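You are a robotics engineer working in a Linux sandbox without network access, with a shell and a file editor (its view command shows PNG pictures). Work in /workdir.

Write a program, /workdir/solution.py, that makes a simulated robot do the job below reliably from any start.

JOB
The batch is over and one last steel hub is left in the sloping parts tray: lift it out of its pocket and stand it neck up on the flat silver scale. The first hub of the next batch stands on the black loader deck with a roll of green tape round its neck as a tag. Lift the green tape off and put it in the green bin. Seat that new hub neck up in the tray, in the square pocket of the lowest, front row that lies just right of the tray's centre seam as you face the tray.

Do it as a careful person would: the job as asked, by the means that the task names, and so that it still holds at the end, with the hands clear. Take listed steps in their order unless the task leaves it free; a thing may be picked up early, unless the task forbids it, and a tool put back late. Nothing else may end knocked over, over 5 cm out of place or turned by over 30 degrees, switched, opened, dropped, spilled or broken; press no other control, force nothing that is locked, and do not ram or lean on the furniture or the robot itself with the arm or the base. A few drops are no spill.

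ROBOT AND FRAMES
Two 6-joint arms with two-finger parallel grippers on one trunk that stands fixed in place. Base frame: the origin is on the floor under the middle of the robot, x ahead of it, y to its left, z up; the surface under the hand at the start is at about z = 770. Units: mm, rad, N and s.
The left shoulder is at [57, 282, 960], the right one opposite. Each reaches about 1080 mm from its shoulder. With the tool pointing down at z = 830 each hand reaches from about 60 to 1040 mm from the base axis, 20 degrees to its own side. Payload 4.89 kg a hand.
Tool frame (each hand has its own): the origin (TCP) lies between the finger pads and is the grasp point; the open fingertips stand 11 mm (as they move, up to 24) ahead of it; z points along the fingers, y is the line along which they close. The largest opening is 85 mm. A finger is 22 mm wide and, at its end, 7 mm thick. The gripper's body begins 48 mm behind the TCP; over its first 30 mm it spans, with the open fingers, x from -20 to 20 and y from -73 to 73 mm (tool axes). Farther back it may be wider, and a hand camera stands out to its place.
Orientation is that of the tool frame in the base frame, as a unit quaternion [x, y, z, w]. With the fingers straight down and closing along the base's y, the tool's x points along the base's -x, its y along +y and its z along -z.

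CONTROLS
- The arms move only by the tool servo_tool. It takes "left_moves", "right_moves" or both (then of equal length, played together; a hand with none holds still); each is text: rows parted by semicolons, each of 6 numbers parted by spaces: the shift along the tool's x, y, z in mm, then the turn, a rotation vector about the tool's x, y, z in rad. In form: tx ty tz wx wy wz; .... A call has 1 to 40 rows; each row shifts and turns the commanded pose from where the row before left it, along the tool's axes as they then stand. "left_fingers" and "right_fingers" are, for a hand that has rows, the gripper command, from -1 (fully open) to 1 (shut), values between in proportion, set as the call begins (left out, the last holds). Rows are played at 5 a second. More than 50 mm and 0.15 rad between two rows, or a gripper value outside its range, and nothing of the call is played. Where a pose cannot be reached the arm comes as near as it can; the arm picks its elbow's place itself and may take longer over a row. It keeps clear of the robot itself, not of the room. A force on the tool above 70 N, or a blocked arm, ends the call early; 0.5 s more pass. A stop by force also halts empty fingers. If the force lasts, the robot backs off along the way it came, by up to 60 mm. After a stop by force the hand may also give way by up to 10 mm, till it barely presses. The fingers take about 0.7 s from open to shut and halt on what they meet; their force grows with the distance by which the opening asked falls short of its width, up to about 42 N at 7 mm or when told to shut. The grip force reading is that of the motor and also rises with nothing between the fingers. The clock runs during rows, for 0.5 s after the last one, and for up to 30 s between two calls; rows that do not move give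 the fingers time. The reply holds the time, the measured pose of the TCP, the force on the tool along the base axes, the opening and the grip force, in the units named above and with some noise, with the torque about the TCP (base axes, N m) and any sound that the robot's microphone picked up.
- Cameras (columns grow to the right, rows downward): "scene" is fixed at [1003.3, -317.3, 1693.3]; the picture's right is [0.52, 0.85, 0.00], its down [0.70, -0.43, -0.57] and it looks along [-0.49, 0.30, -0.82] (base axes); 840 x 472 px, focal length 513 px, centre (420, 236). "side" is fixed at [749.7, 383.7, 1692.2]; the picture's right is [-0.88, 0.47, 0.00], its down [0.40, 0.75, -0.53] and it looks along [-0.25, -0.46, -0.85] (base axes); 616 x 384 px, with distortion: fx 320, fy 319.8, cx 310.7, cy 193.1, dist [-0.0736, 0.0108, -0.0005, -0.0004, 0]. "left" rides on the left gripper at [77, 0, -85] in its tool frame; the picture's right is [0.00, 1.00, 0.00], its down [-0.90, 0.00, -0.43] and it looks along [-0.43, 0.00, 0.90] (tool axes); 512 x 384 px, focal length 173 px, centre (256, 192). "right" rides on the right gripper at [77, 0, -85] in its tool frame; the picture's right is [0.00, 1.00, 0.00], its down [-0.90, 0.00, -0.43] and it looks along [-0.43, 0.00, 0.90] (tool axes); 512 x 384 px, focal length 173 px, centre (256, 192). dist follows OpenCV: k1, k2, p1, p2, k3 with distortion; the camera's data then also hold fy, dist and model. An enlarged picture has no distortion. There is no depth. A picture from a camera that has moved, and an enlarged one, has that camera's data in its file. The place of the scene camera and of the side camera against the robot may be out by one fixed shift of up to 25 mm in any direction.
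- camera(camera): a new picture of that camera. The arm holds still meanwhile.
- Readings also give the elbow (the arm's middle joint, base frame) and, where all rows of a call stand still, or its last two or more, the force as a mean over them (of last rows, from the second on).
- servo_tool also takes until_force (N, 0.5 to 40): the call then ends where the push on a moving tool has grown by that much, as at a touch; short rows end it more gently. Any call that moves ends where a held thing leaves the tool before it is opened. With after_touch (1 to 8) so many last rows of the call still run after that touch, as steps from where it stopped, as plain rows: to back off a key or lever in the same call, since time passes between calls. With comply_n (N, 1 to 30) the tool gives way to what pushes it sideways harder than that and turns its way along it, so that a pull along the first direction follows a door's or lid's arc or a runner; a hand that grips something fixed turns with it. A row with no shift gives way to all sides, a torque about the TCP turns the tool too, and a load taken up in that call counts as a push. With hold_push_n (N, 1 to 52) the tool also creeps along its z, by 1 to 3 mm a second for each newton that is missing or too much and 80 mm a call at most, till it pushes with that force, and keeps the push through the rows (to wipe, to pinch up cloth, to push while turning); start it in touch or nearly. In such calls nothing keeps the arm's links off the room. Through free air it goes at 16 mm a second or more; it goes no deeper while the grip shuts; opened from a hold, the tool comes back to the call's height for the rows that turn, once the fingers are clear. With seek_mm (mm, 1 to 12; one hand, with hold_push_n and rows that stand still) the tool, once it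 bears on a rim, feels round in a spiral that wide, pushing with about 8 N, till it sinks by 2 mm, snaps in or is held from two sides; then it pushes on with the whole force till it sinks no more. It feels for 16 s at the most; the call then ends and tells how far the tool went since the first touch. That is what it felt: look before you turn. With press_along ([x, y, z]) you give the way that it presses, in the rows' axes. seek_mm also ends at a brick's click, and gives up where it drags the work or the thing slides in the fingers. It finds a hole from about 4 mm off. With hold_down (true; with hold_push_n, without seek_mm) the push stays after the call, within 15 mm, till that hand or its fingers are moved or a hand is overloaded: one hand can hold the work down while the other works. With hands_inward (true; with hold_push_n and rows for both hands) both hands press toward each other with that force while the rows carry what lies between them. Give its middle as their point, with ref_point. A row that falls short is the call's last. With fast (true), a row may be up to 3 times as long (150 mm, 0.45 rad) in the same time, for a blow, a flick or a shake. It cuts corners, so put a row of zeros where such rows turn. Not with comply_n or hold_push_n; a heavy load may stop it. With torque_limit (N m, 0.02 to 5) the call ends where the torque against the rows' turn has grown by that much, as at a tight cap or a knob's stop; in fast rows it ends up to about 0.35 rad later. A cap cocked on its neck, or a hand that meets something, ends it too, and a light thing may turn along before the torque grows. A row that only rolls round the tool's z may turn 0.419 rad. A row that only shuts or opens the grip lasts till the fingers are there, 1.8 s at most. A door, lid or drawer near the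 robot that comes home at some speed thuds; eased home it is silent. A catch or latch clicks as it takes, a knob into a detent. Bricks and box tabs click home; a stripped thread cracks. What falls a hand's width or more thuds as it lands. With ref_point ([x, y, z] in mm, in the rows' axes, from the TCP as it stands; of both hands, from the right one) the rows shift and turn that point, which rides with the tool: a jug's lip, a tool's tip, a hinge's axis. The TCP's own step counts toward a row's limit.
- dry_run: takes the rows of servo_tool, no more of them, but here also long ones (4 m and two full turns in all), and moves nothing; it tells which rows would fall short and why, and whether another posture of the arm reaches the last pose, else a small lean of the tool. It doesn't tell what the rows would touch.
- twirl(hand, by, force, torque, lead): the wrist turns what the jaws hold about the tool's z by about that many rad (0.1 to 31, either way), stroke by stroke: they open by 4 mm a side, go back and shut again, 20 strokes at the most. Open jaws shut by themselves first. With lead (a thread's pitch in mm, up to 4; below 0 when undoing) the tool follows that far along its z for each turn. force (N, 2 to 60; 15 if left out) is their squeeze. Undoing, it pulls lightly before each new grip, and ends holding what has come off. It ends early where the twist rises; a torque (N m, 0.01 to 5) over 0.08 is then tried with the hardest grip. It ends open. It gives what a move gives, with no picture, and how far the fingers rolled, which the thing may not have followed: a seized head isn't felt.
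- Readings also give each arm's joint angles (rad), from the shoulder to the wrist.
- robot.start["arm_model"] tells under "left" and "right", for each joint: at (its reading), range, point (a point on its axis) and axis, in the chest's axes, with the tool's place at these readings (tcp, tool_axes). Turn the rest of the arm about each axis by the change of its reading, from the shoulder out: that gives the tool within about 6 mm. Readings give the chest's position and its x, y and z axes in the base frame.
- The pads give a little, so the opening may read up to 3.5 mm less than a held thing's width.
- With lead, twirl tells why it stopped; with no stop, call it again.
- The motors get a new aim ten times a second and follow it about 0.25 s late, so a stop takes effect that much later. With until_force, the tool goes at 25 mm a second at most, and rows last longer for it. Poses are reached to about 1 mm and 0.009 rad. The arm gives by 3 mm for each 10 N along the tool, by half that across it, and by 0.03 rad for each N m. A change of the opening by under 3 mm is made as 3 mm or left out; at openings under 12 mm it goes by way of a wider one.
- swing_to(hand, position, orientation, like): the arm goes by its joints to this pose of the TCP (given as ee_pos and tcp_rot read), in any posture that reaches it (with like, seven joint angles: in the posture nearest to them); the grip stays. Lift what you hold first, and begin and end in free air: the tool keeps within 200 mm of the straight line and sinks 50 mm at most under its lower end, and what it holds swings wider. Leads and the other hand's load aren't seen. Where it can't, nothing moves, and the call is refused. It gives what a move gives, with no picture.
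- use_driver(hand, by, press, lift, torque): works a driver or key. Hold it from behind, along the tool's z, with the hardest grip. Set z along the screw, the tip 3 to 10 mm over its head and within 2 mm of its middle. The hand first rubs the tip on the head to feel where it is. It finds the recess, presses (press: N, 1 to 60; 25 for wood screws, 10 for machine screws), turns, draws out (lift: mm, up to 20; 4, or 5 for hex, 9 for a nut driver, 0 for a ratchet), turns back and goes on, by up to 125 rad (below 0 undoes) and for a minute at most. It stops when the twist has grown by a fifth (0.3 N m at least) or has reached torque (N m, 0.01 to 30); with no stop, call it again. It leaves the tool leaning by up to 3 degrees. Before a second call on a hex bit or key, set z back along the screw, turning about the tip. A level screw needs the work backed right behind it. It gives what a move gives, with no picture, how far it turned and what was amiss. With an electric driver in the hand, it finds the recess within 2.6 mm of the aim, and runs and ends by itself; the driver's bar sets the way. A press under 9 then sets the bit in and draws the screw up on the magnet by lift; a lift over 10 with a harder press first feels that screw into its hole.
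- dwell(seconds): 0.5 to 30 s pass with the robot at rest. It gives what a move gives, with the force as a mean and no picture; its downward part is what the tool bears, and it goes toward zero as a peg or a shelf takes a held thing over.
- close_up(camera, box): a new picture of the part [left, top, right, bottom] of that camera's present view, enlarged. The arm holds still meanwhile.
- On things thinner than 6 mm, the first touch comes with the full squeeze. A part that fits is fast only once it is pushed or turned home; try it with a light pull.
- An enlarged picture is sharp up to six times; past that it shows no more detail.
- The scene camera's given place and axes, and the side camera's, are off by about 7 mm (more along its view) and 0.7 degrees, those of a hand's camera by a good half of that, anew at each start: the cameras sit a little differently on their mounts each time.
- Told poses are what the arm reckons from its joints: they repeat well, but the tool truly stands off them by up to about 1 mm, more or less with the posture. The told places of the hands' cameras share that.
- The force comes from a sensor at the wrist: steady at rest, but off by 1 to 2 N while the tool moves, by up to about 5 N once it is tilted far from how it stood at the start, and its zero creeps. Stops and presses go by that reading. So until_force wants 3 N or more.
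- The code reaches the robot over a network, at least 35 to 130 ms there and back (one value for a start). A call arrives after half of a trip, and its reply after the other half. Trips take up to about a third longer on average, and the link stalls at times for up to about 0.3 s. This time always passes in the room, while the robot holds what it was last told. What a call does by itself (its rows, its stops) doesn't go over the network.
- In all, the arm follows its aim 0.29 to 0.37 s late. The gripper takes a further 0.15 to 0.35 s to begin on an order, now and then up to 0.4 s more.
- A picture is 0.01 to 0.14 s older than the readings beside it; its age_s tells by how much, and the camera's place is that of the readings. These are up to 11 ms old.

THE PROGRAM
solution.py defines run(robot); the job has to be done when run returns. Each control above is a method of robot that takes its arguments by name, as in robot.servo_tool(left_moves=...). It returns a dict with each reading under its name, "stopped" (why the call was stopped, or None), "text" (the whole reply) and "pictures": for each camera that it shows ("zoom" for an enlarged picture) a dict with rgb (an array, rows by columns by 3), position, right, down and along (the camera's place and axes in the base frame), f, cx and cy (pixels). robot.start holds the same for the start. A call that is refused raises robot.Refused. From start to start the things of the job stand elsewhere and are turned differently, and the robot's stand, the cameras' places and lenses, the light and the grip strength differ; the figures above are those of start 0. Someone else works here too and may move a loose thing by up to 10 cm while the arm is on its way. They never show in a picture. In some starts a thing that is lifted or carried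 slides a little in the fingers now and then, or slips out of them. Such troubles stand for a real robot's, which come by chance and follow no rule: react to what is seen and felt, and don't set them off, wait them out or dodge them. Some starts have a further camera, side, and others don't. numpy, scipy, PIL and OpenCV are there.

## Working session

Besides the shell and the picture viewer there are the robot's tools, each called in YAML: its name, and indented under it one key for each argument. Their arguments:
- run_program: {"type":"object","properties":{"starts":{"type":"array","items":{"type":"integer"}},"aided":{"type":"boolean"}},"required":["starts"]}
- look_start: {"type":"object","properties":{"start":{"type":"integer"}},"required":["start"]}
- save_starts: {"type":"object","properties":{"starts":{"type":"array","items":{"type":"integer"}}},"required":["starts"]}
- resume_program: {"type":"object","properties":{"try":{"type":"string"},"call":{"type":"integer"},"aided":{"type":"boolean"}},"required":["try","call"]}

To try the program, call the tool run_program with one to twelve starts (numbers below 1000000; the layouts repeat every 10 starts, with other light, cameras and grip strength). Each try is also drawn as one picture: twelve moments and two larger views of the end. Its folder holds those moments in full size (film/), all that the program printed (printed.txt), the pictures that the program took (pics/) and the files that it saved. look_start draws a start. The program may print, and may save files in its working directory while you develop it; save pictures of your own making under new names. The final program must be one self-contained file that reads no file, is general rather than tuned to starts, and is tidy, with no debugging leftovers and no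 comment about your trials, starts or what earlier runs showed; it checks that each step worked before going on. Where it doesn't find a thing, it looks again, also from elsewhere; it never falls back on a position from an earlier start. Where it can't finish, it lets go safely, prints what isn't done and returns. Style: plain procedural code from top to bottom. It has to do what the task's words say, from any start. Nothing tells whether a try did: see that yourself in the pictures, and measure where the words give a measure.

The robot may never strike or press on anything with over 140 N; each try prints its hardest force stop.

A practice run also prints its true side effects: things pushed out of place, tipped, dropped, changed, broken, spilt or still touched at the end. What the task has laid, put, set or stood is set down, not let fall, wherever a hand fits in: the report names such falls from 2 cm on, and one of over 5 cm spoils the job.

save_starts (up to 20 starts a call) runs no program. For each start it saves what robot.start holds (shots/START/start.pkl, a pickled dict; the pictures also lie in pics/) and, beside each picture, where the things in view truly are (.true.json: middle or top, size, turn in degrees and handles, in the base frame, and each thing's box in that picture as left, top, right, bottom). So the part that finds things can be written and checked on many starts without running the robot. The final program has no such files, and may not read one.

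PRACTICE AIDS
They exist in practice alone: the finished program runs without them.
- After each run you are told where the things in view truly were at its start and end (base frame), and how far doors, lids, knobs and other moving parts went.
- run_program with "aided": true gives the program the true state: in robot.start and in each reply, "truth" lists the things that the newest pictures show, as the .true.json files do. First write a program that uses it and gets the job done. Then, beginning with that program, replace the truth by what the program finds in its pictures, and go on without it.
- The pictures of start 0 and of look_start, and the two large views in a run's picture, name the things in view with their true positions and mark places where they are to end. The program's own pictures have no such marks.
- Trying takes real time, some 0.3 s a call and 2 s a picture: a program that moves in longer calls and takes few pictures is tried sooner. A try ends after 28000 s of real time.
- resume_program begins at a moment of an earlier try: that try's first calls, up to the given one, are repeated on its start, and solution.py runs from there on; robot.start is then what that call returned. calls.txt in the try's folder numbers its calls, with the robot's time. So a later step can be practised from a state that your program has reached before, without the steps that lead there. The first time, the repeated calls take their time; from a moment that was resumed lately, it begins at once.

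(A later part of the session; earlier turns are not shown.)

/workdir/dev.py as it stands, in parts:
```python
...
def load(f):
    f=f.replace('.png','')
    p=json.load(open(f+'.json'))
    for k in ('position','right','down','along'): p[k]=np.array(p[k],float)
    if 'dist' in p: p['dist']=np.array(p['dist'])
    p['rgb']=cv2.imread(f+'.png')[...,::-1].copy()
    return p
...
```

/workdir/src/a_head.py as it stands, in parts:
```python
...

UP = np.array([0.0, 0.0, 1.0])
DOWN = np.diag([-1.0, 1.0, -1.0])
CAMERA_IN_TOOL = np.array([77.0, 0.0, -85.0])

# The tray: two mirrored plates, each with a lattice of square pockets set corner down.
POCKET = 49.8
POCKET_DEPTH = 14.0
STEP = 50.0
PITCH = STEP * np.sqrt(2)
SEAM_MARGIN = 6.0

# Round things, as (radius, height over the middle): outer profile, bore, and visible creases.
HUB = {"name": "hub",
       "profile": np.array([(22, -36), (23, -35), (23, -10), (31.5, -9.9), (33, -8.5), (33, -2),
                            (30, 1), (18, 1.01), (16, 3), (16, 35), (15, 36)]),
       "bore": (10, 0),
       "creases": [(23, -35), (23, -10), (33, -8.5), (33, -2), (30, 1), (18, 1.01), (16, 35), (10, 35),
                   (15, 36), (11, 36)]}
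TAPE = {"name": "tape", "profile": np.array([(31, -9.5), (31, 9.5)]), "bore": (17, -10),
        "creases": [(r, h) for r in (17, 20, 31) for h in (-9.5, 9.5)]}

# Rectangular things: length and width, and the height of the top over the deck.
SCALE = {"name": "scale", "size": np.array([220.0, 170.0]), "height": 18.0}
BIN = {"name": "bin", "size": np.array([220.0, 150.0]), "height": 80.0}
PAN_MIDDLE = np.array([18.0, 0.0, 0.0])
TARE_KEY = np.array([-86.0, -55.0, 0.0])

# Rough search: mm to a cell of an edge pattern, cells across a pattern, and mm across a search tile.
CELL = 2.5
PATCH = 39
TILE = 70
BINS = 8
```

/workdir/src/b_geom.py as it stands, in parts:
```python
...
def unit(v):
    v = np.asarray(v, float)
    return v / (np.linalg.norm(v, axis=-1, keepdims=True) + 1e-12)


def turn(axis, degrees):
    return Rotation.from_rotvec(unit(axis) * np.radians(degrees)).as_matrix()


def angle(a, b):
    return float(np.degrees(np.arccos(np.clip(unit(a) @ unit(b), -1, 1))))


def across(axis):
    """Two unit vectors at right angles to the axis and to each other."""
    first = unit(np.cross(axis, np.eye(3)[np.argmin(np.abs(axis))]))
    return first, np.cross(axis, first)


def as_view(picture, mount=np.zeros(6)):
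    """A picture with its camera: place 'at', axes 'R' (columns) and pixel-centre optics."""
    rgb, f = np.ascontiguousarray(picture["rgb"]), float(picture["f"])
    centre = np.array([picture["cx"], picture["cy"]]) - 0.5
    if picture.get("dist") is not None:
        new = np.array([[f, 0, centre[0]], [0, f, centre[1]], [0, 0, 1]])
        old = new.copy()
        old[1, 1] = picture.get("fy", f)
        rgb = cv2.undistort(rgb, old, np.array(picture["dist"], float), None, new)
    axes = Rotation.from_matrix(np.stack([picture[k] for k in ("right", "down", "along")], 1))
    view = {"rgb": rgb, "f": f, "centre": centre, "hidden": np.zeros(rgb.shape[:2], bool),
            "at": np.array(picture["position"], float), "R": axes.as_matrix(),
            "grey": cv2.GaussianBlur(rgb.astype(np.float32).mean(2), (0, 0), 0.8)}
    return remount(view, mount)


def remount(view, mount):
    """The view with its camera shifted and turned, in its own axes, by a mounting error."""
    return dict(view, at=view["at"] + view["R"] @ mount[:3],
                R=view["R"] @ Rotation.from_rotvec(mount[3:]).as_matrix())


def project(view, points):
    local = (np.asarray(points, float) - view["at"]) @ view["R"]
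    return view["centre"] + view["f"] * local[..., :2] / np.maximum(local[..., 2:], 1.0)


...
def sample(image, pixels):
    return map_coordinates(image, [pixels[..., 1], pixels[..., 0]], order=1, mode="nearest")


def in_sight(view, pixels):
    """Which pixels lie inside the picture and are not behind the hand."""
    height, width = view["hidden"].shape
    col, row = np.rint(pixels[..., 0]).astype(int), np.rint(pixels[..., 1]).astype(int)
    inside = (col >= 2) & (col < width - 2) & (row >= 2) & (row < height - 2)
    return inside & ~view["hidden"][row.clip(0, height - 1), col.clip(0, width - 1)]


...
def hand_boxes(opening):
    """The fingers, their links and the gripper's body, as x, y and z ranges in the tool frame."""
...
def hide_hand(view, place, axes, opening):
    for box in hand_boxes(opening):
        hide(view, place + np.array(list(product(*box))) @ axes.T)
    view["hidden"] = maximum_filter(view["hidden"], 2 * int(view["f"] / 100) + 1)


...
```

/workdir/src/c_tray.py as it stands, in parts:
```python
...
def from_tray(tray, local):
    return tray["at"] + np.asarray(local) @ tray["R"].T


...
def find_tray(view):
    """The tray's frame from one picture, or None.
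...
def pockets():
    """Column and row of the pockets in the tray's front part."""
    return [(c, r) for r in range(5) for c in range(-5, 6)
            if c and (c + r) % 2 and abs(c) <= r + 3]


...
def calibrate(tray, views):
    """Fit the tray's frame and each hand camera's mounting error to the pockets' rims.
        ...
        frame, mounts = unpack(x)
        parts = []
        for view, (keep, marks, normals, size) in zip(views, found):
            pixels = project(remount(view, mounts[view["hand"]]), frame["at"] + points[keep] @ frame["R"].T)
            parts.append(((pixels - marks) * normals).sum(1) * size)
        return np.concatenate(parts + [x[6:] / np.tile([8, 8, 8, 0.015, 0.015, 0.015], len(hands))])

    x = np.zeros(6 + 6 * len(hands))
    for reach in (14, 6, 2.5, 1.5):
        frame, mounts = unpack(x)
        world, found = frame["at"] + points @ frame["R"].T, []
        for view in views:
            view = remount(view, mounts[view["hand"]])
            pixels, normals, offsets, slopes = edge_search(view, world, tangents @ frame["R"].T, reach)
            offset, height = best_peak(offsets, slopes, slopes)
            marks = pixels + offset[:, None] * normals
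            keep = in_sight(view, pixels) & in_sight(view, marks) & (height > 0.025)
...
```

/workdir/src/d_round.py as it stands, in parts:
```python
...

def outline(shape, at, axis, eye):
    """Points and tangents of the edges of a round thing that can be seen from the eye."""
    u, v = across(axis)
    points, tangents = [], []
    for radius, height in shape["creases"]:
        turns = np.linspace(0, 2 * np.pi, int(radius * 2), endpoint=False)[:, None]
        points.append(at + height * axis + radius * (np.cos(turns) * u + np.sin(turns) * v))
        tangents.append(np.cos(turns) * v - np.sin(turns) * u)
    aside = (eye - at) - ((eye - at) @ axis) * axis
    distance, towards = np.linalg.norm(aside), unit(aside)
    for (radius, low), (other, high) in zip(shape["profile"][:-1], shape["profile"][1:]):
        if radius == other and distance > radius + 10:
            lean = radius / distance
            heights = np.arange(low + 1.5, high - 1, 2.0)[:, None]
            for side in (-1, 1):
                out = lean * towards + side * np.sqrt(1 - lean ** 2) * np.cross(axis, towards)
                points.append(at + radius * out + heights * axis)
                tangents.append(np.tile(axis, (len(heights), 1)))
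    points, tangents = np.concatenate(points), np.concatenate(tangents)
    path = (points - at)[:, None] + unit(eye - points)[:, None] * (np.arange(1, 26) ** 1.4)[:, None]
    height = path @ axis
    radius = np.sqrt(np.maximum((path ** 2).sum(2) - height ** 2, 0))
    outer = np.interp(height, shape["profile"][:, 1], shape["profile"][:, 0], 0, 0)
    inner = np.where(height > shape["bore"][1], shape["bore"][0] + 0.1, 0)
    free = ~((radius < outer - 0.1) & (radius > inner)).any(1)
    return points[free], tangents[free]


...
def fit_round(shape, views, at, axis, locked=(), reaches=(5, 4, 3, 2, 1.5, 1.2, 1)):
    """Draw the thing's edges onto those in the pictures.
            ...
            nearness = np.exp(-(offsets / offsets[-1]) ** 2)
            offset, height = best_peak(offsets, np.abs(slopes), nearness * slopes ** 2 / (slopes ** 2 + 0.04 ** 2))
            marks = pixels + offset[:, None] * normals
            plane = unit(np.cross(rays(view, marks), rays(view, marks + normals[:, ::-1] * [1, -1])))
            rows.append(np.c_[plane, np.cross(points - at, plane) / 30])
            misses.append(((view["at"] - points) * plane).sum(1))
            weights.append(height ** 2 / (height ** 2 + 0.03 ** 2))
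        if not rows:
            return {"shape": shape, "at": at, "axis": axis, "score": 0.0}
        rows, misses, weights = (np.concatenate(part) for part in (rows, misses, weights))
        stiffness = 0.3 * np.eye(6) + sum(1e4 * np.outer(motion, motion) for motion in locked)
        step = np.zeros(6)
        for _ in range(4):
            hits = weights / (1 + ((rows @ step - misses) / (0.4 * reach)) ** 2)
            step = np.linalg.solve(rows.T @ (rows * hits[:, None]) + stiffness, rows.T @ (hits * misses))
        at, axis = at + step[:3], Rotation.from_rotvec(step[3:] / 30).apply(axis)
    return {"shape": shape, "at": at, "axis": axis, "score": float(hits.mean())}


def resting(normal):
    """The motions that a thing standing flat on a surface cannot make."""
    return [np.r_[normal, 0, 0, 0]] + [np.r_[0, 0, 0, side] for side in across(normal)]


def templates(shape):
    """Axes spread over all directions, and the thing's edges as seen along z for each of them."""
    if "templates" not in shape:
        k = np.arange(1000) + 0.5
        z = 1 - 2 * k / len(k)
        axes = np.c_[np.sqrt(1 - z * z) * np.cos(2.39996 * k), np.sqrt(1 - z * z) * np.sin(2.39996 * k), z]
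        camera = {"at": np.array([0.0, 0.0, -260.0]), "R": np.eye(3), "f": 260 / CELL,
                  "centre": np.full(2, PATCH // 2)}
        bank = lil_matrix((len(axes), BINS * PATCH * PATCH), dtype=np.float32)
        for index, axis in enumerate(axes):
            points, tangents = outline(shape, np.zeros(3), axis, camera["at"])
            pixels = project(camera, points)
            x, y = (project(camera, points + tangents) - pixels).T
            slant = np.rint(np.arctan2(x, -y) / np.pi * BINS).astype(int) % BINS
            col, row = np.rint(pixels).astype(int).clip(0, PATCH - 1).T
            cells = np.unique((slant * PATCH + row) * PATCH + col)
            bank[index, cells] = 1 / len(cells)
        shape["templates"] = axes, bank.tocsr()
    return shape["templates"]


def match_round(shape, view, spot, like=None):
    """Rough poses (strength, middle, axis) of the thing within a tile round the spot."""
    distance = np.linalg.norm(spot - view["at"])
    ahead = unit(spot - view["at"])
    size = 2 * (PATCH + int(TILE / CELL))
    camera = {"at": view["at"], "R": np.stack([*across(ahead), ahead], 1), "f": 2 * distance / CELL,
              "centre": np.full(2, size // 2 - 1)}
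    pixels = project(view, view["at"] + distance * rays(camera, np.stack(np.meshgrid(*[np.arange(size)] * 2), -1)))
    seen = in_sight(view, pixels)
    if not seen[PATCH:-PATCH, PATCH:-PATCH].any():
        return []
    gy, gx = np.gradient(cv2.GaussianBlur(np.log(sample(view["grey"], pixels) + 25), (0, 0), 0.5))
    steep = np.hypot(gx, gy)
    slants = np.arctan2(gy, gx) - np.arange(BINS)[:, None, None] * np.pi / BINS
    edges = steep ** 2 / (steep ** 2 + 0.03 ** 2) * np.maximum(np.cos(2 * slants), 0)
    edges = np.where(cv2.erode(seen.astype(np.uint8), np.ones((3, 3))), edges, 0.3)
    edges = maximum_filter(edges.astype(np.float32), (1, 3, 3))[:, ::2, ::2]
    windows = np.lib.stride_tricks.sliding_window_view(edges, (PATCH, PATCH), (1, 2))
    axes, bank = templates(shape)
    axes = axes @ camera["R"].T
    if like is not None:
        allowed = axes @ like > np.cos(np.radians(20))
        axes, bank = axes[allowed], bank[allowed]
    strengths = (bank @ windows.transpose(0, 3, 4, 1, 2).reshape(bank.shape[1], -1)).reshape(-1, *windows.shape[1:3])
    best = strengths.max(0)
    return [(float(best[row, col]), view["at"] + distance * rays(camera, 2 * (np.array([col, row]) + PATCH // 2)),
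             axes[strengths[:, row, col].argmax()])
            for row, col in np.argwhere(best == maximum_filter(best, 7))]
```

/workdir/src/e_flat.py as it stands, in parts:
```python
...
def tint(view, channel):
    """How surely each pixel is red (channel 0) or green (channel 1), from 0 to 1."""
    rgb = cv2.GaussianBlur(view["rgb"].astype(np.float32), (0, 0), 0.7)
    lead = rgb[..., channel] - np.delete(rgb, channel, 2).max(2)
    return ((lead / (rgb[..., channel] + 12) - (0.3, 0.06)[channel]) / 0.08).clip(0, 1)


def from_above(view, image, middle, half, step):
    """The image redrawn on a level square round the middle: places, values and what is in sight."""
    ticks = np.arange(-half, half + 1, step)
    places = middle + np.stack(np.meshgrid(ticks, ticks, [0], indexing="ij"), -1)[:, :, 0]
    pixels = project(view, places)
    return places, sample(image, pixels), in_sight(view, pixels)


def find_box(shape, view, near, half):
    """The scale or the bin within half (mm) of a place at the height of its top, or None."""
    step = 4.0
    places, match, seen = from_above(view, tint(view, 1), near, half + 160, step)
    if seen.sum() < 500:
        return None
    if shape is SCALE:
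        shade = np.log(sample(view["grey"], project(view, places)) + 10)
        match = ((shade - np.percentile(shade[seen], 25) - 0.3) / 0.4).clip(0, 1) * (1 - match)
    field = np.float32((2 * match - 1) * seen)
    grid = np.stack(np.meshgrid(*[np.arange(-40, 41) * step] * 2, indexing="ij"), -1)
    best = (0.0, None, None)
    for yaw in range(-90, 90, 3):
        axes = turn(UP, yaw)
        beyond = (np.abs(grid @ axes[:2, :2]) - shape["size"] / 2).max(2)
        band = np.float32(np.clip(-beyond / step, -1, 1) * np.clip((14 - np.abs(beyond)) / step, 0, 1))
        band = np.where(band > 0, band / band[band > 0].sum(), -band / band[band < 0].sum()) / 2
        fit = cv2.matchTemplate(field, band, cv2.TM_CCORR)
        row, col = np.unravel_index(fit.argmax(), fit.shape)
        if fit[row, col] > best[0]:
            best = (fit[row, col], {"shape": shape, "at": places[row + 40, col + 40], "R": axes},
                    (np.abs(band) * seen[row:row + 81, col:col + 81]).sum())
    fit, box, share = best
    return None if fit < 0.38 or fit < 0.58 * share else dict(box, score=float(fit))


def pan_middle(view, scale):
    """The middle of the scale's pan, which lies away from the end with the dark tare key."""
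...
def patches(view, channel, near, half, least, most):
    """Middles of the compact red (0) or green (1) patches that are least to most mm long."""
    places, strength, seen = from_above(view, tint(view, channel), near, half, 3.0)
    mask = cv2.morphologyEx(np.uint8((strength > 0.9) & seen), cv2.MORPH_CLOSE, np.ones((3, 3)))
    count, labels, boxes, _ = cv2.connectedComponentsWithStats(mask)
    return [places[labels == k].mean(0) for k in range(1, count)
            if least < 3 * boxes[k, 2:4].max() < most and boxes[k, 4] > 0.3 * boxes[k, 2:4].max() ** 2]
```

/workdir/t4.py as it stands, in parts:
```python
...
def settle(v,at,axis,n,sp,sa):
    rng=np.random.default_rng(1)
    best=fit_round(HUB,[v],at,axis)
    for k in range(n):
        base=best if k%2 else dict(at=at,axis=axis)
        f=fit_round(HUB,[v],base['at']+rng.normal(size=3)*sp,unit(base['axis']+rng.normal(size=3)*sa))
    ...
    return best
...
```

run_program:
  starts: [0]

```text
start 0: the program ran to its end; ended at 3 s after 6 calls; force stops 0; side effects: none; picture: runs/006_start0/film.png
truly, at the start (base frame, mm): steel hub middle [777.0, 266.0, 866.0], turned -180.0 degrees; parts scale pan top [478.0, 180.0, 788.0], turned -90.0 degrees; insulating tape middle [510.0, -30.0, 816.0], turned -90.0 degrees; green parts bin middle [572.0, -376.0, 810.0], turned -178.0 degrees; steel hub middle [510.0, -30.0, 806.0], turned -90.0 degrees; middle front tray pocket top [789.0, 54.0, 832.0], turned -46.0 degrees; red bore plug middle [430.0, 360.0, 787.0], turned -90.0 degrees; parts scale middle [460.0, 180.0, 779.0], turned -90.0 degrees; parts scale tare button middle [374.0, 125.0, 789.0], slid to -0.0 (shut 0.0, open 2.0)
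truly, at the end (base frame, mm): steel hub middle [777.0, 266.0, 866.0], turned -180.0 degrees; parts scale pan top [478.0, 180.0, 788.0], turned -90.0 degrees; insulating tape middle [510.0, -30.0, 816.0], turned -90.0 degrees; green parts bin middle [572.0, -376.0, 810.0], turned -178.0 degrees; steel hub middle [510.0, -30.0, 806.0], turned -90.0 degrees; middle front tray pocket top [789.0, 54.0, 832.0], turned -46.0 degrees; red bore plug middle [430.0, 360.0, 787.0], turned -90.0 degrees; parts scale middle [460.0, 180.0, 779.0], turned -90.0 degrees; parts scale tare button middle [374.0, 125.0, 789.0], slid to -0.0 (shut 0.0, open 2.0)
truly, parts that move: parts scale tare button slides from 0 (shut) to 2 (open) mm: -0 at the start, -0 to -0 on the way, -0 at the end
y 74.0 mm and 0.0 rad; no clear posture reaches the last pose from here; it does with the tool turned by [-0.524, 0.0, 0.0] rad about the base axes)
time: 1.6
left_ee_pos: [488.4, 276.3, 1153.0]
left_tcp_rot: [-0.001, 1.0, -0.001, 0.001]
left_wrist_force: [0.0, 0.2, -0.8]
left_mean force: [0.07, 0.04, -0.92]
left_moment: [-0.02, -0.02, 0.0]
left_gripper_width: 59.2
left_gripper_force: 0.0
left_joint angles: [0.023, -0.143, 0.0, 1.677, 1.536, 1.569, 0.023]
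left_elbow: [-1.2, 414.0, 1381.1]
right_ee_pos: [525.5, -195.1, 1083.4]
right_tcp_rot: [0.0, 1.0, 0.0, 0.0]
right_wrist_force: [-0.2, 0.1, 0.0]
right_mean force: [0.0, -0.03, 0.03]
right_moment: [-0.02, -0.03, 0.0]
right_gripper_width: 85.2
right_gripper_force: 0.0
right_joint angles: [0.187, 0.028, 0.0, 1.695, 1.723, 1.571, 0.187]
right_elbow: [70.0, -411.0, 1384.8]
left joints allow a turn about the tool's z of: [2.967, -2.967]
chest position: [0.2, -0.1, 960.0]
chest axes: [[1.0, 0.0, 0.0], [0.0, 1.0, 0.0], [0.0, 0.0, 1.0]] ['stopped', 'text', 'time', 'left_ee_pos', 'left_tcp_rot', 'left_wrist_force', 'left_mean force', 'left_moment', 'left_gripper_width', 'left_gripper_force', 'left_joint angles', 'left_elbow', 'right_ee_pos', 'right_tcp_rot', 'right_wrist_force', 'right_mean force', 'right_moment', 'right_gripper_width', 'right_gripper_force', 'right_joint angles', 'right_elbow', "left joints allow a turn about the tool's z of", 'chest position', 'chest axes', 'pictures']
time: 2.7
left_ee_pos: [488.4, 276.3, 1153.1]
left_tcp_rot: [-0.001, 1.0, -0.001, 0.001]
left_wrist_force: [0.1, 0.3, -0.9]
left_mean force: [-0.12, 0.1, -0.89]
left_moment: [-0.04, -0.01, 0.0]
left_gripper_width: 59.2
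left_gripper_force: 0.0
left_joint angles: [0.023, -0.143, 0.0, 1.677, 1.536, 1.569, 0.023]
left_elbow: [-1.2, 414.0, 1381.1]
right_ee_pos: [525.5, -195.1, 1083.4]
right_tcp_rot: [0.0, 1.0, 0.0, 0.0]
right_wrist_force: [0.3, 0.0, -0.1]
right_mean force: [0.01, 0.0, -0.01]
right_moment: [0.0, 0.04, 0.0]
right_gripper_width: 85.2
right_gripper_force: 0.1
right_joint angles: [0.187, 0.028, 0.0, 1.695, 1.723, 1.571, 0.187]
right_elbow: [70.0, -411.0, 1384.8]
chest position: [0.2, -0.1, 960.0]
chest axes: [[1.0, 0.0, 0.0], [0.0, 1.0, 0.0], [0.0, 0.0, 1.0]]
{'position': array([ 411. ,  276.9, 1247.9]), 'right': array([-8.e-04,  1.e+00, -1.e-04]), 'down': array([9.018e-01, 8.000e-04, 4.321e-01]), 'along': array([ 4.321e-01,  3.000e-04, -9.018e-01]), 'f': 173.2, 'cx': 256.0, 'cy': 192.0, 'age_s': 0.022, 'rgb': (384, 512, 3)}
```

```bash
cd /workdir && head -c 2500 runs/006_start0/printed.txt; echo; cat runs/006_start0/calls.txt | cut -c1-200
```

```text
{'stopped': None, 'text': 'left hand would fall short: row 2, 3 (row 2: joint 3 at its end (1 is at the shoulder); short by 489.0 mm and 0.0 rad; another posture of the arm reaches the last pose)', 'left hand would fall short': 'row 2, 3 (row 2: joint 3 at its end (1 is at the shoulder); short by 489.0 mm and 0.0 rad; another posture of the arm reaches the last pose)'}
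left hand would fall short: row 3 (row 3: joint 6 at its end (1 is at the shoulder); short by 1.0 mm and 0.908 rad; another posture of the arm reaches the last pose)
{'stopped': None, 'text': 'every row is in reach', 'every row is in reach': ''}
left hand would fall short: row 1 (row 1: the arm would meet the other arm; short by 74.0 mm and 0.0 rad; no clear posture reaches the last pose from here; it does with the tool turned by [-0.524, 0.0, 0.0] rad about the base axes)
time: 1.6
left_ee_pos: [488.4, 276.3, 1153.0]
left_tcp_rot: [-0.001, 1.0, -0.001, 0.001]
left_wrist_force: [0.0, 0.2, -0.8]
left_mean force: [0.07, 0.04, -0.92]
left_moment: [-0.02, -0.02, 0.0]
left_gripper_width: 59.2
left_gripper_force: 0.0
left_joint angles: [0.023, -0.143, 0.0, 1.677, 1.536, 1.569, 0.023]
left_elbow: [-1.2, 414.0, 1381.1]
right_ee_pos: [525.5, -195.1, 1083.4]
right_tcp_rot: [0.0, 1.0, 0.0, 0.0]
right_wrist_force: [-0.2, 0.1, 0.0]
right_mean force: [0.0, -0.03, 0.03]
right_moment: [-0.02, -0.03, 0.0]
right_gripper_width: 85.2
right_gripper_force: 0.0
right_joint angles: [0.187, 0.028, 0.0, 1.695, 1.723, 1.571, 0.187]
right_elbow: [70.0, -411.0, 1384.8]
left joints allow a turn about the tool's z of: [2.967, -2.967]
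chest position: [0.2, -0.1, 960.0]
chest axes: [[1.0, 0.0, 0.0], [0.0, 1.0, 0.0], [0.0, 0.0, 1.0]] ['stopped', 'text', 'time', 'left_ee_pos', 'left_tcp_rot', 'left_wrist_force', 'left_mean force', 'left_moment', 'left_gripper_width', 'left_gripper_force', 'left_joint angles', 'left_elbow', 'right_ee_pos', 'right_tcp_rot', 'right_wrist_force', 'right_mean force', 'right_moment', 'right_gripper_width', 'right_gripper_force', 'right_joint angles', 'right_elbow', "left joints allow a turn about the tool's z of", 'chest position', 'chest axes', 'pictures']
time: 2.7
left_ee_pos: [488.4, 276.3, 1153.1]
left_tcp_rot: [-0.001, 1.0, -0.001, 0.001]
left_wrist_force: [0.1, 0.3, -0.9]
left_mean force: [-0.12, 0.1, -0.89]
left_moment: [-0.04, -0.01, 0.0]
left_gripper_width: 59.2
left_gripper_force: 0.0
left_joint angles: [0.023, -0.143, 0.0, 1.677, 1.536, 1.569, 0.023]
left_elbow: [-1.2, 414.0, 1381.1]
ri
1 0.1 s dry_run
2 0.2 s dry_run
3 0.3 s dry_run
4 0.3 s dry_run
5 1.6 s servo_tool
6 2.7 s dwell
```

```bash
cd /workdir && python3 - <<'E'
import pickle,numpy as np
np.set_printoptions(precision=2,suppress=True,linewidth=200)
for s in range(20):
    S=pickle.load(open(f'shots/{s}/start.pkl','rb'))
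    print(s,np.round(S['left_ee_pos']),np.array(S['left_tcp_rot']),np.round(S['right_ee_pos']),np.array(S['right_tcp_rot']),list(S['pictures']),S['pictures']['left']['f'],S['pictures']['left']['rgb'].shape,S['chest position'])
E
```

```text
0 [ 489.  276. 1164.] [-0.  1.  0.  0.] [ 526. -195. 1083.] [0. 1. 0. 0.] ['scene', 'right', 'left', 'side'] 173.2 (384, 512, 3) [0.2, -0.1, 960.0]
1 [ 552.  266. 1062.] [ 0.  1. -0.  0.] [ 606. -266. 1076.] [0. 1. 0. 0.] ['scene', 'right', 'left', 'side'] 173.2 (384, 512, 3) [0.0, -0.1, 960.1]
2 [ 511.  230. 1164.] [0. 1. 0. 0.] [ 669. -313. 1067.] [0. 1. 0. 0.] ['scene', 'right', 'left', 'side'] 173.2 (384, 512, 3) [0.1, 0.0, 960.1]
3 [ 509.  236. 1144.] [0. 1. 0. 0.] [ 516. -218. 1089.] [0. 1. 0. 0.] ['scene', 'right', 'left', 'side'] 173.2 (384, 512, 3) [0.1, -0.0, 959.9]
4 [ 530.  183. 1133.] [0. 1. 0. 0.] [ 534. -172. 1133.] [0. 1. 0. 0.] ['scene', 'right', 'left', 'side'] 173.2 (384, 512, 3) [0.1, -0.2, 960.0]
5 [ 514.  225. 1169.] [0. 1. 0. 0.] [ 529. -185. 1166.] [0. 1. 0. 0.] ['scene', 'right', 'left', 'side'] 173.2 (384, 512, 3) [0.2, 0.2, 960.1]
6 [ 530.  182. 1151.] [0. 1. 0. 0.] [ 536. -166. 1152.] [0. 1. 0. 0.] ['scene', 'right', 'left', 'side'] 173.2 (384, 512, 3) [0.1, -0.0, 960.0]
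7 [ 550.  310. 1157.] [0. 1. 0. 0.] [ 643. -313. 1083.] [0. 1. 0. 0.] ['scene', 'right', 'left', 'side'] 173.2 (384, 512, 3) [0.0, -0.1, 960.1]
8 [ 522.  204. 1155.] [0. 1. 0. 0.] [ 564. -193. 1125.] [-0.  1. -0. -0.] ['scene', 'right', 'left', 'side'] 173.2 (384, 512, 3) [-0.0, -0.0, 960.1]
9 [ 555.  385. 1158.] [0. 1. 0. 0.] [ 593. -176. 1092.] [ 0.  1.  0. -0.] ['scene', 'right', 'left', 'side'] 173.2 (384, 512, 3) [-0.3, 0.1, 960.0]
10 [ 524.  198. 1152.] [0. 1. 0. 0.] [ 616. -318. 1080.] [0. 1. 0. 0.] ['scene', 'right', 'left', 'side'] 173.2 (384, 512, 3) [0.1, -0.0, 960.0]
11 [ 627.  310. 1139.] [0. 1. 0. 0.] [ 534. -172. 1165.] [ 0.  1.  0. -0.] ['scene', 'right', 'left', 'side'] 173.2 (384, 512, 3) [-0.1, 0.1, 960.0]
12 [ 625.  334. 1112.] [ 0.  1. -0.  0.] [ 543. -273. 1134.] [0. 1. 0. 0.] ['scene', 'right', 'left', 'side'] 173.2 (384, 512, 3) [0.0, -0.0, 960.1]
13 [ 606.  356. 1071.] [0. 1. 0. 0.] [ 517. -216. 1135.] [0. 1. 0. 0.] ['scene', 'right', 'left', 'side'] 173.2 (384, 512, 3) [-0.0, 0.1, 959.8]
14 [ 521.  206. 1169.] [0. 1. 0. 0.] [ 519. -211. 1160.] [0. 1. 0. 0.] ['scene', 'right', 'left', 'side'] 173.2 (384, 512, 3) [0.0, 0.0, 960.0]
15 [ 506.  242. 1150.] [0. 1. 0. 0.] [ 510. -233. 1168.] [-0.  1. -0.  0.] ['scene', 'right', 'left', 'side'] 173.2 (384, 512, 3) [0.0, -0.0, 960.0]
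16 [ 584.  330. 1169.] [0. 1. 0. 0.] [ 600. -229. 1128.] [0. 1. 0. 0.] ['scene', 'right', 'left', 'side'] 173.2 (384, 512, 3) [0.1, 0.1, 959.9]
17 [ 292.  537. 1106.] [-0.  1.  0.  0.] [ 558. -253. 1105.] [-0.  1.  0.  0.] ['scene', 'right', 'left', 'side'] 173.2 (384, 512, 3) [-0.0, 0.0, 960.1]
18 [ 496.  261. 1144.] [0. 1. 0. 0.] [ 570. -261. 1120.] [0. 1. 0. 0.] ['scene', 'right', 'left', 'side'] 173.2 (384, 512, 3) [-0.1, -0.0, 960.0]
19 [ 614.  373. 1136.] [0. 1. 0. 0.] [ 535. -167. 1170.] [0. 1. 0. 0.] ['scene', 'right', 'left', 'side'] 173.2 (384, 512, 3) [0.0, -0.0, 960.3]
```

```bash
cd /workdir && python3 - <<'E'
p='src/a_head.py'; s=open(p).read()
i=s.index("UP = ")
s=s[:i]+'''UP = np.array([0.0, 0.0, 1.0])
DOWN = np.diag([-1.0, 1.0, -1.0])
PARKED = {"left": np.array([480.0, 380.0, 1130.0]), "right": np.array([480.0, -380.0, 1130.0])}

# The tray: two mirrored plates, each with a lattice of square pockets set corner down.
POCKET = 49.8
POCKET_DEPTH = 14.0
STEP = 50.0
PITCH = STEP * np.sqrt(2)
SEAM_MARGIN = 6.0
TRAY_RADIUS = 545.0
TRAY_FRONT = 103.0
TRAY_OVER_DECK = 75.5
TARGET_POCKET = (-1, 0)

# Round things, as (radius, height over the middle): outer profile, bore, and visible creases.
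# "face" is the height of the face that stands out most in a picture from above.
HUB = {"profile": np.array([(22, -36), (23, -35), (23, -10), (31.5, -9.9), (33, -8.5), (33, -2),
                            (30, 1), (18, 1.01), (16, 3), (16, 35), (15, 36)]),
       "bore": (10, 0), "face": 1.0, "least score": 0.48,
       "creases": [(23, -35), (23, -10), (33, -8.5), (33, -2), (30, 1), (18, 1.01), (16, 35), (10, 35),
                   (15, 36), (11, 36)]}
TAPE = {"profile": np.array([(31, -9.5), (31, 9.5)]), "bore": (17, -10), "face": 9.5, "least score": 0.42,
        "creases": [(r, h) for r in (17, 20, 31) for h in (-9.5, 9.5)]}
HUB_HALF = 36.0
HUB_WEIGHT = 7.0

# Rectangular things: length and width, and the height of the top over the deck.
SCALE = {"size": np.array([220.0, 170.0]), "height": 18.0}
BIN = {"size": np.array([220.0, 150.0]), "height": 80.0}
PAN_MIDDLE = np.array([18.0, 0.0, 0.0])
TARE_KEY = np.array([-86.0, -55.0, 0.0])

SHAPES = {"old hub": HUB, "new hub": HUB, "tape": TAPE, "scale": SCALE, "bin": BIN}

# Rough search: mm to a cell of an edge pattern, cells across it, edge directions, mm across a tile.
CELL = 2.5
PATCH = 39
BINS = 8
TILE = 70

CARRY_GAP = 18.0
ATTEMPTS = 10


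class Mishap(Exception):
    """A step did not go as planned."""
'''
open(p,'w').write(s)

p='src/b_geom.py'; s=open(p).read()
s=s.replace('''def as_view(''','''def swing(start, end):
    """The shortest turn that takes one direction to another."""
    return turn(np.cross(start, end), angle(start, end))


def square_grid(middle, half, step):
    ticks = np.arange(-half, half + 1, step)
    return middle + np.stack(np.meshgrid(ticks, ticks, [0], indexing="ij"), -1)[:, :, 0]


def as_view(''')
open(p,'w').write(s)

p='src/e_flat.py'; s=open(p).read()
s=s.replace('''    ticks = np.arange(-half, half + 1, step)
    places = middle + np.stack(np.meshgrid(ticks, ticks, [0], indexing="ij"), -1)[:, :, 0]
''','''    places = square_grid(middle, half, step)
''')
s=s.replace('''    grid = np.stack(np.meshgrid(*[np.arange(-40, 41) * step] * 2, indexing="ij"), -1)
''','''    grid = square_grid(np.zeros(3), 40 * step, step)
''').replace("np.abs(grid @ axes[:2, :2])","np.abs(grid @ axes[:, :2])").replace('''{"shape": shape, "at": places[row + 40, col + 40], "R": axes}''','''{"at": places[row + 40, col + 40], "R": axes, "yaw": yaw}''')
s=s.replace('''    return None if fit < 0.38 or fit < 0.6 * share else dict(box, score=float(fit))''','X').replace('''    return None if fit < 0.38 or fit < 0.58 * share else dict(box, score=float(fit))''','''    if fit < 0.38 or fit < 0.58 * share:
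        return None
    return dict(box, goal=pan_middle(view, box) if shape is SCALE else box["at"])''')
s+='''

def wears_green(view, at, axis):
    """True if the picture is green where a roll of tape in this pose would be."""
    pixels = project(view, at + 25 * ring(axis, 24))
    seen = in_sight(view, pixels)
    return bool(seen.any() and sample(tint(view, 1), pixels)[seen].mean() > 0.45)
'''
open(p,'w').write(s)

p='src/c_tray.py'; s=open(p).read()
s=s.replace("for reach in (14, 6, 2.5, 1.5):","for reach in (18, 10, 5, 2.5, 1.5):")
open(p,'w').write(s)

p='src/d_round.py'; s=open(p).read()
s=s.replace('''def outline(shape''','''def ring(axis, count):
    """Unit vectors spread evenly round the axis."""
    u, v = across(axis)
    turns = np.linspace(0, 2 * np.pi, count, endpoint=False)[:, None]
    return np.cos(turns) * u + np.sin(turns) * v


def outline(shape''')
s=s.replace('''    u, v = across(axis)
    points, tangents = [], []
    for radius, height in shape["creases"]:
        turns = np.linspace(0, 2 * np.pi, int(radius * 2), endpoint=False)[:, None]
        points.append(at + height * axis + radius * (np.cos(turns) * u + np.sin(turns) * v))
        tangents.append(np.cos(turns) * v - np.sin(turns) * u)
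''','''    points, tangents = [], []
    for radius, height in shape["creases"]:
        spokes = ring(axis, int(radius * 2))
        points.append(at + height * axis + radius * spokes)
        tangents.append(np.cross(axis, spokes))
''')
s=s.replace('''    u, v = across(axis)
    turns = np.linspace(0, 2 * np.pi, 24, endpoint=False)[:, None]
    ring = np.cos(turns) * u + np.sin(turns) * v
    return np.concatenate([at + height * axis + radius * ring for radius, height in shape["profile"]])''','''    return np.concatenate([at + height * axis + radius * ring(axis, 24) for radius, height in shape["profile"]])''')
s=s.replace('''{"shape": shape, "at": at, "axis": axis, "score": 0.0}''','''{"at": at, "axis": axis, "score": 0.0}''').replace('''{"shape": shape, "at": at, "axis": axis, "score": float''','''{"at": at, "axis": axis, "score": float''')
i=s.index("def resting"); j=s.index("def templates")
s=s[:i]+'''def settle(shape, views, guesses):
    """The best fit from several guesses (middle, axis), tried again with the axis leant all round."""
    def fit(at, axis, other):
        no_turn = [np.r_[0, 0, 0, side] for side in across(other)]
        shifted = fit_round(shape, views, at + shape["face"] * (axis - other), other, no_turn, (5, 3))
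        return fit_round(shape, views, shifted["at"], other, (), (4, 3, 2, 1.5, 1.2, 1))

    best = best_of([fit(at, axis, axis) for at, axis in guesses]
                   + [fit(at, axis, UP) for at, axis in guesses if 3 < angle(axis, UP) < 40])
    if best["score"] < 0.3:
        return best
    leant = [unit(best["axis"] + lean * spoke) for lean in (0.12, 0.25) for spoke in ring(best["axis"], 5)]
    return best_of([best] + [fit(best["at"], best["axis"], other) for other in leant])


def best_of(fits):
    return max(fits, key=lambda fit: fit["score"])


'''+s[j:]
s=s.replace("def match_round(shape, view, spot, like=None):","def match_round(shape, view, spot):").replace('''    if like is not None:
        allowed = axes @ like > np.cos(np.radians(20))
        axes, bank = axes[allowed], bank[allowed]
''','')
s=s.replace('''    axes = axes @ camera["R"].T
''','''    axes = axes @ camera["R"].T
    if shape is TAPE:
        axes = axes * np.where(axes[:, 2:] < 0, -1, 1)
''')
s+='''

def rough_poses(shape, view, spots):
    """The likeliest rough poses (middle, axis) round these spots, best first and well apart."""
    poses = []
    for strength, at, axis in sorted((match for spot in spots for match in match_round(shape, view, spot)),
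                                     key=lambda match: -match[0]):
        if strength > 0.55 and all(np.linalg.norm(at - other) > 12 for other, _ in poses):
            poses.append((at, axis))
    return poses
'''
open(p,'w').write(s)
E
cat > src/f_move.py <<'E'


# ---------------------------------------------------------------- room to move

def ground(cell, points, margin=0.0, without=()):
    """Height of the highest known thing under each point, or within the margin of it."""
    tray, flat = cell["tray"], np.asarray(points)[..., :2]
    plate = tray["at"][2] - (flat - tray["at"][:2]) @ tray["R"][:2, 2] / tray["R"][2, 2]
    local = (np.concatenate([flat, plate[..., None]], -1) - tray["at"]) @ tray["R"]
    outside = np.hypot(local[..., 0] + TRAY_FRONT - TRAY_RADIUS, local[..., 1]) - TRAY_RADIUS - margin
    height = np.select([outside < 0, outside < 26], [plate, cell["deck"] + 9], cell["deck"])
    for name, thing in cell["things"].items():
        if name in without:
            continue
        offset, top = flat - thing["at"][:2], thing["at"][2]
        if name in ("scale", "bin"):
            beyond = (np.abs(offset @ thing["R"][:2, :2]) - SHAPES[name]["size"] / 2).max(-1)
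            under = (beyond < margin) & ((beyond > -6 - margin) | (name == "scale"))
        else:
            under, top = np.linalg.norm(offset, axis=-1) < thing.get("radius", 38) + margin, top + HUB_HALF
        height = np.where(under, np.maximum(height, top), height)
    return height


def on_ground(cell, points, height=0.0):
    """The places at this height over the deck, the scale or the tray."""
    floor = ground(cell, points, without=[name for name in cell["things"] if name != "scale"])
    return np.concatenate([np.asarray(points)[..., :2], floor[..., None] + height], -1)


def hand_points(opening):
    """Points all through the gripper, its camera and the wrist, in the tool frame."""
    boxes = hand_boxes(opening) + [((-42, 42), (-50, 50), (-150, -80)), ((42, 97), (-22, 22), (-115, -75)),
                                   ((-60, 60), (-60, 60), (-250, -150))]
    return np.concatenate([list(product(*[np.linspace(a, b, 2 + int(abs(b - a) / 11)) for a, b in box]))
                           for box in boxes])


def is_clear(cell, place, axes, openings, without):
    """True if the hand touches nothing in this pose, at any of these openings."""
    points = place + np.concatenate([hand_points(opening) for opening in openings]) @ axes.T
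    return bool((points[:, 2] > ground(cell, points, 3, without) + 1.5).all()
                and np.abs(points[:, 1] - cell["tray"]["at"][1] + 90).max() < 560)


def tool_axes(along, roll):
    """The tool's axes when it points along this direction, rolled by so many degrees."""
    return swing(-UP, along) @ turn(UP, roll) @ DOWN


def leaning_out(degrees):
    return turn([0, 1, 0], -degrees) @ -UP


def between(start, end, step):
    """Poses from one pose to another. The turn never winds the wrist past its half turn."""
    spins = [Rotation.from_matrix(axes @ DOWN).as_rotvec() for _, axes in (start, end)]
    count = int(max(np.linalg.norm(end[0] - start[0]) / step, np.linalg.norm(spins[1] - spins[0]) / 0.14)) + 1
    return [(start[0] + (end[0] - start[0]) * share,
             Rotation.from_rotvec(spins[0] + (spins[1] - spins[0]) * share).as_matrix() @ DOWN)
            for share in np.arange(1, count + 1) / count]


def route(cell, start, end, body, gap, step, without=()):
    """Poses from start to end that keep the body (points in the tool frame) a gap over everything."""
    path = [start] + between(start, end, step)
    places = np.array([place for place, _ in path])
    offsets = np.array([body @ axes.T for _, axes in path])
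    needed = (ground(cell, places[:, None] + offsets, step / 2, without) - offsets[..., 2]).max(1) + gap
    needed = np.maximum(needed, places[:, 2].min())
    needed[[0, -1]] = np.maximum(needed[[0, -1]], places[[0, -1], 2])
    places[:, 2] = (needed - 0.8 * np.linalg.norm(places[:, None, :2] - places[:, :2], axis=2)).max(1)
    corners = [start] + [(place, axes) for place, (_, axes) in zip(places, path)] + [end]
    return [pose for a, b in zip(corners, corners[1:]) if np.linalg.norm(a[0] - b[0]) + np.abs(a[1] - b[1]).sum() > 0.01
            for pose in between(a, b, min(1.5 * step, 48))] or [end]


# ---------------------------------------------------------------- the arms

def tool_pose(cell, hand):
    now = cell["now"]
    return np.array(now[hand + "_ee_pos"], float), Rotation.from_quat(now[hand + "_tcp_rot"]).as_matrix()


def opening_of(cell, hand):
    return cell["now"][hand + "_gripper_width"]


def other_hand(hand):
    return "right" if hand == "left" else "left"


def nearer_hand(place):
    return "left" if place[1] > -100 else "right"


def as_rows(start, path):
    rows = [np.r_[axes.T @ (to_place - place), Rotation.from_matrix(axes.T @ to_axes).as_rotvec()]
            for (place, axes), (to_place, to_axes) in zip([start] + path, path)]
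    return "; ".join(" ".join(f"{value:.4f}" for value in row) for row in rows)


def in_reach(cell, hand, path):
    thinned = path[::-(len(path) // 30 + 1)][::-1]
    reply = cell["robot"].dry_run(**{hand + "_moves": as_rows(tool_pose(cell, hand), thinned)})
    return "fall short" not in reply["text"]


def play(cell, hand, path, **options):
    """Run the hand along the poses. Returns True if a touch that was asked for ended the move."""
    path = path + path[-1:]
    for first in range(0, len(path), 40):
        rows = as_rows(tool_pose(cell, hand), path[first:first + 40])
        cell["now"] = cell["robot"].servo_tool(**{hand + "_moves": rows}, **options)
        stopped = cell["now"]["stopped"]
        note_load(cell, hand)
        if stopped and "as much as was asked" in stopped:
            return True
        if stopped:
            raise Mishap(f"the {hand} arm was stopped ({stopped})")
    return False


def note_load(cell, hand):
    """Keep track of where a held thing is, and notice if it has left the fingers."""
    load = cell["load"]
    if load and load["hand"] == hand:
        place, axes = tool_pose(cell, hand)
        cell["things"][load["name"]] = {"at": place + axes @ load["at"], "axis": axes @ load["axis"]}
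        if opening_of(cell, hand) < load["width"] - 8 or "left the tool" in (cell["now"]["stopped"] or ""):
            cell["load"] = None
            raise Mishap(f"the {load['name']} slipped out of the fingers")


def move(cell, hand, place, axes, step=20.0, **options):
    """Go straight to the pose."""
    return play(cell, hand, between(tool_pose(cell, hand), (place, axes), step), **options)


def fingers(cell, hand, opening):
    cell["now"] = cell["robot"].servo_tool(**{hand + "_moves": "; ".join(["0 0 0 0 0 0"] * 3),
                                              hand + "_fingers": float(np.clip(1 - opening / 42.5, -1, 1))})


def park(cell, hand):
    start = tool_pose(cell, hand)
    if np.linalg.norm(start[0] - PARKED[hand]) > 20:
        raised = (np.r_[start[0][:2], max(start[0][2], PARKED[hand][2] - 110)], start[1])
        play(cell, hand, between(start, raised, 45) + between(raised, (PARKED[hand], DOWN), 45))


def travel(cell, hand, goals, onward=()):
    """Take the empty hand to the first of the goal poses that is in reach. Returns that pose, or None.

    onward holds a shift for each goal that the hand must be able to make from there.
    """
    park(cell, other_hand(hand))
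    for goal, shift in zip(goals, onward or [np.zeros(3)] * len(goals)):
        path = route(cell, tool_pose(cell, hand), goal, hand_points(85)[::7], 85, 32, SHAPES.keys() - {"bin", "scale"})
        if in_reach(cell, hand, path + [(goal[0] + shift, goal[1])]):
            play(cell, hand, path)
            return goal
    return None
E
cat > src/g_look.py <<'E'


# ---------------------------------------------------------------- looking

def hand_camera(cell, hand):
    """The hand's camera in the tool frame, from the readings and the picture of the start."""
    view, (place, axes) = as_view(cell["now"]["pictures"][hand]), tool_pose(cell, hand)
    return dict(view, at=(view["at"] - place) @ axes, R=axes.T @ view["R"])


def picture(cell, hand, spot=None, half=0.0):
    """A new picture from the hand: all of it, or enlarged to half (mm) on each side of the spot."""
    place, axes = tool_pose(cell, hand)
    if spot is None:
        shot = cell["robot"].camera(camera=hand)["pictures"][hand]
    else:
        camera, local = cell["cameras"][hand], (spot - place) @ axes
        size = np.array(camera["hidden"].shape[::-1])
        span = np.clip(half * camera["f"] / max((local - camera["at"]) @ camera["R"][:, 2], 50), 40, size[1] / 2)
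        span = span * size / size[1]
        middle = np.clip(project(camera, local), span, size - span)
        box = [int(edge) for edge in np.r_[middle - span, middle + span]]
        shot = cell["robot"].close_up(camera=hand, box=box)["pictures"]["zoom"]
    view = dict(as_view(shot, cell["mounts"].get(hand, np.zeros(6))), hand=hand)
    hide_hand(view, place, axes, opening_of(cell, hand))
    return view


def aim(cell, hand, spot, distance, attitudes, aside=0.0):
    """Put the hand's camera at a distance from the spot, in the first attitude (lean, roll) in reach."""
    sight = unit([-0.18, aside, 1]) * distance + cell["cameras"][hand]["at"]
    turned = [tool_axes(leaning_out(lean), roll) for lean, roll in attitudes]
    return travel(cell, hand, [(spot - axes @ sight, axes) for axes in turned]) is not None


def look_down(cell, hand, spot, distance, aside=0.0):
    lean = 15 if on_ground(cell, spot)[2] > cell["deck"] + 30 else 0
    return aim(cell, hand, spot, distance, [(lean, 0), (25, 0), (25, 60), (25, -60), (40, 0)], aside)


def sight_tray(cell):
    """A rough frame of the tray from the fixed cameras or, failing that, from the hands."""
    for name in ("scene", "side"):
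        if name in cell["robot"].start["pictures"]:
            tray = find_tray(as_view(cell["robot"].camera(camera=name)["pictures"][name]))
            if tray:
                return tray
    for hand, (lean, inward) in product(PARKED, ((25, 0.3), (35, 0.1), (15, 0.5), (30, 0.7))):
        park(cell, other_hand(hand))
        move(cell, hand, PARKED[hand] * [1.3, inward, 1], tool_axes(leaning_out(lean), 0), 45)
        tray = find_tray(picture(cell, hand))
        if tray:
            return tray
    raise Mishap("the tray is not to be seen")


def measure_tray(cell):
    """Measure the tray's frame and the hand cameras' mounts from close pictures of the pockets."""
    tray, cell["mounts"] = sight_tray(cell), {}
    views = []
    for hand, lean, roll, aside in (("left", 15, 90, 0), ("left", 25, 0, 0), ("left", 15, -80, 0),
                                    ("right", 25, 40, -100), ("right", 30, 0, -140)):
        cell["tray"], cell["deck"] = tray, tray["at"][2] - TRAY_OVER_DECK
        spot = from_tray(tray, [35, aside, 0])
        if not aim(cell, hand, spot, 250, [(lean, roll), (lean + 10, roll), (lean + 20, roll)]):
            continue
        if not views:
            tray = find_tray(picture(cell, hand)) or tray
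        views.append(picture(cell, hand, spot, 160))
    if {view["hand"] for view in views} != set(PARKED):
        raise Mishap("the tray is out of reach")
    tray, mounts, misfit = calibrate(tray, views)
    log("tray", tray["at"], misfit, mounts)
    if misfit > 0.4:
        raise Mishap("the tray's pockets could not be measured")
    cell["tray"], cell["deck"], cell["mounts"] = tray, tray["at"][2] - TRAY_OVER_DECK, mounts


def survey(cell):
    """Measure the tray, and note roughly what stands where on the deck."""
    for hand in PARKED:
        park(cell, hand)
    overviews = [picture(cell, hand) for hand in PARKED]
    measure_tray(cell)
    things = cell["things"]
    middle = np.r_[cell["tray"]["at"][:2] - [260, 90], cell["deck"]]
    for view in overviews:
        view = remount(view, cell["mounts"][view["hand"]])
        for name in ("scale", "bin"):
            box = find_box(SHAPES[name], view, middle + SHAPES[name]["height"] * UP, 520)
            if box and nearer_hand(box["at"]) == view["hand"]:
                things[name] = box
        for at in patches(view, 1, middle + 48 * UP, 520, 45, 110):
            if "tape" not in things and on_ground(cell, at)[2] == cell["deck"]:
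                things["tape"], things["new hub"] = {"at": at, "axis": UP}, {"at": at - 10 * UP, "axis": UP}
        for at in patches(view, 0, middle + 17 * UP, 520, 15, 60):
            if on_ground(cell, at)[2] == cell["deck"]:
                things[f"small thing {len(things)}"] = {"at": at - 17 * UP, "radius": 25}
    log("survey", {name: thing["at"] for name, thing in things.items()})


def lookouts(cell, near):
    """Places to look at in a search: the likely one, then the deck and the tray's front from there on."""
    spots = [cell["tray"]["at"] + [x, y, 0] for x, y in product((-370, -160, 50), (-540, -270, 0, 270))]
    spots += [cell["tray"]["at"] + [220, y, 0] for y in (-150, 150)]
    return [on_ground(cell, spot) for spot in [near] + sorted(spots, key=lambda spot: np.linalg.norm(spot - near))]


def locate_box(cell, name):
    """Find the scale or the bin from straight above."""
    shape, things = SHAPES[name], cell["things"]
    near = things[name]["at"] if name in things else cell["tray"]["at"] - [300, 0, 0]
    things.pop(name, None)
    for spot in lookouts(cell, near):
        spot = np.r_[spot[:2], cell["deck"] + shape["height"]]
        for _ in range(3):
            hand = nearer_hand(spot)
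            if not look_down(cell, hand, spot, 300):
                break
            view = picture(cell, hand)
            box = find_box(shape, view, spot, 300)
            if box and np.linalg.norm(box["at"] - spot) < 110:
                things[name] = box
                log(name, box["at"], box["yaw"], box["goal"])
                return
            hints = [box["at"]] if box else patches(view, 1, spot, 400, 120, 450) if shape is BIN else []
            if not hints:
                break
            spot = hints[0]
    raise Mishap(f"the {name} is not to be found")


def could_be(cell, name, view, at, axis):
    """False if what is seen there is the other hub, or has the wrong colour."""
    if name == "tape":
        return wears_green(view, at, axis)
    other = cell["things"].get("new hub" if name == "old hub" else "old hub")
    if other and np.linalg.norm(np.cross(other["at"] - at, unit(at - view["at"]))) < 30:
        return False
    return name == "new hub" or not wears_green(view, at + 10 * axis, axis)


def inspect(cell, name, hand, spot):
    """Measure the hub or the tape near the spot in two close pictures. Returns it, or None."""
    shape, views, guesses = SHAPES[name], [], []
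    for aside in (-0.4, 0.4):
        if not look_down(cell, hand, spot, 235, aside):
            return None
        views.append(picture(cell, hand, spot, 90))
        poses = rough_poses(shape, views[-1], square_grid(spot, TILE / 2, TILE).reshape(-1, 3))
        guesses += [pose for pose in poses[:6] if could_be(cell, name, views[-1], *pose)][:2]
        if not guesses:
            return None
    # Each picture leaves the distance open, so the two lines of sight give a guess of their own.
    sights = [np.eye(3) - np.outer(ray, ray) for ray in unit([guesses[0][0] - views[0]["at"],
                                                              guesses[-1 - (len(guesses) > 3)][0] - views[1]["at"]])]
    crossing = np.linalg.solve(sum(sights), sum(sight @ view["at"] for sight, view in zip(sights, views)))
    thing = settle(shape, views, guesses + [(crossing, axis) for _, axis in guesses])
    log("inspect", name, hand, thing)
    if thing["score"] > shape["least score"] and could_be(cell, name, views[1], thing["at"], thing["axis"]):
        return thing
    return None


def locate(cell, name, hand):
    """Find a hub or the tape: where it was last, else by a search from there on."""
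    shape, things = SHAPES[name], cell["things"]
    known = things.pop(name, None)
    near = known["at"] if known else cell["tray"]["at"]
    thing = known and inspect(cell, name, hand, near if known.get("resting", True) else on_ground(cell, near, 30))
    for spot in [] if thing else lookouts(cell, near):
        hand = nearer_hand(spot)
        if not look_down(cell, hand, spot, 340):
            continue
        view = picture(cell, hand, spot, 175)
        tiles = on_ground(cell, square_grid(spot, 4 * TILE, TILE).reshape(-1, 3), 30)
        poses = [pose for pose in rough_poses(shape, view, tiles)[:10] if could_be(cell, name, view, *pose)][:4]
        fits = sorted((settle(shape, [view], [pose]) for pose in poses), key=lambda fit: -fit["score"])
        log("lookout", name, spot, [(fit["at"], round(fit["score"], 2)) for fit in fits])
        for fit in fits[:2]:
            if fit["score"] > shape["least score"] - 0.08 and not thing:
                thing = inspect(cell, name, nearer_hand(fit["at"]), fit["at"])
        if thing:
            break
    if not thing:
        raise Mishap(f"the {name} is not to be found")
    things[name] = thing
    return thing
E
```

```text
(no output)
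```

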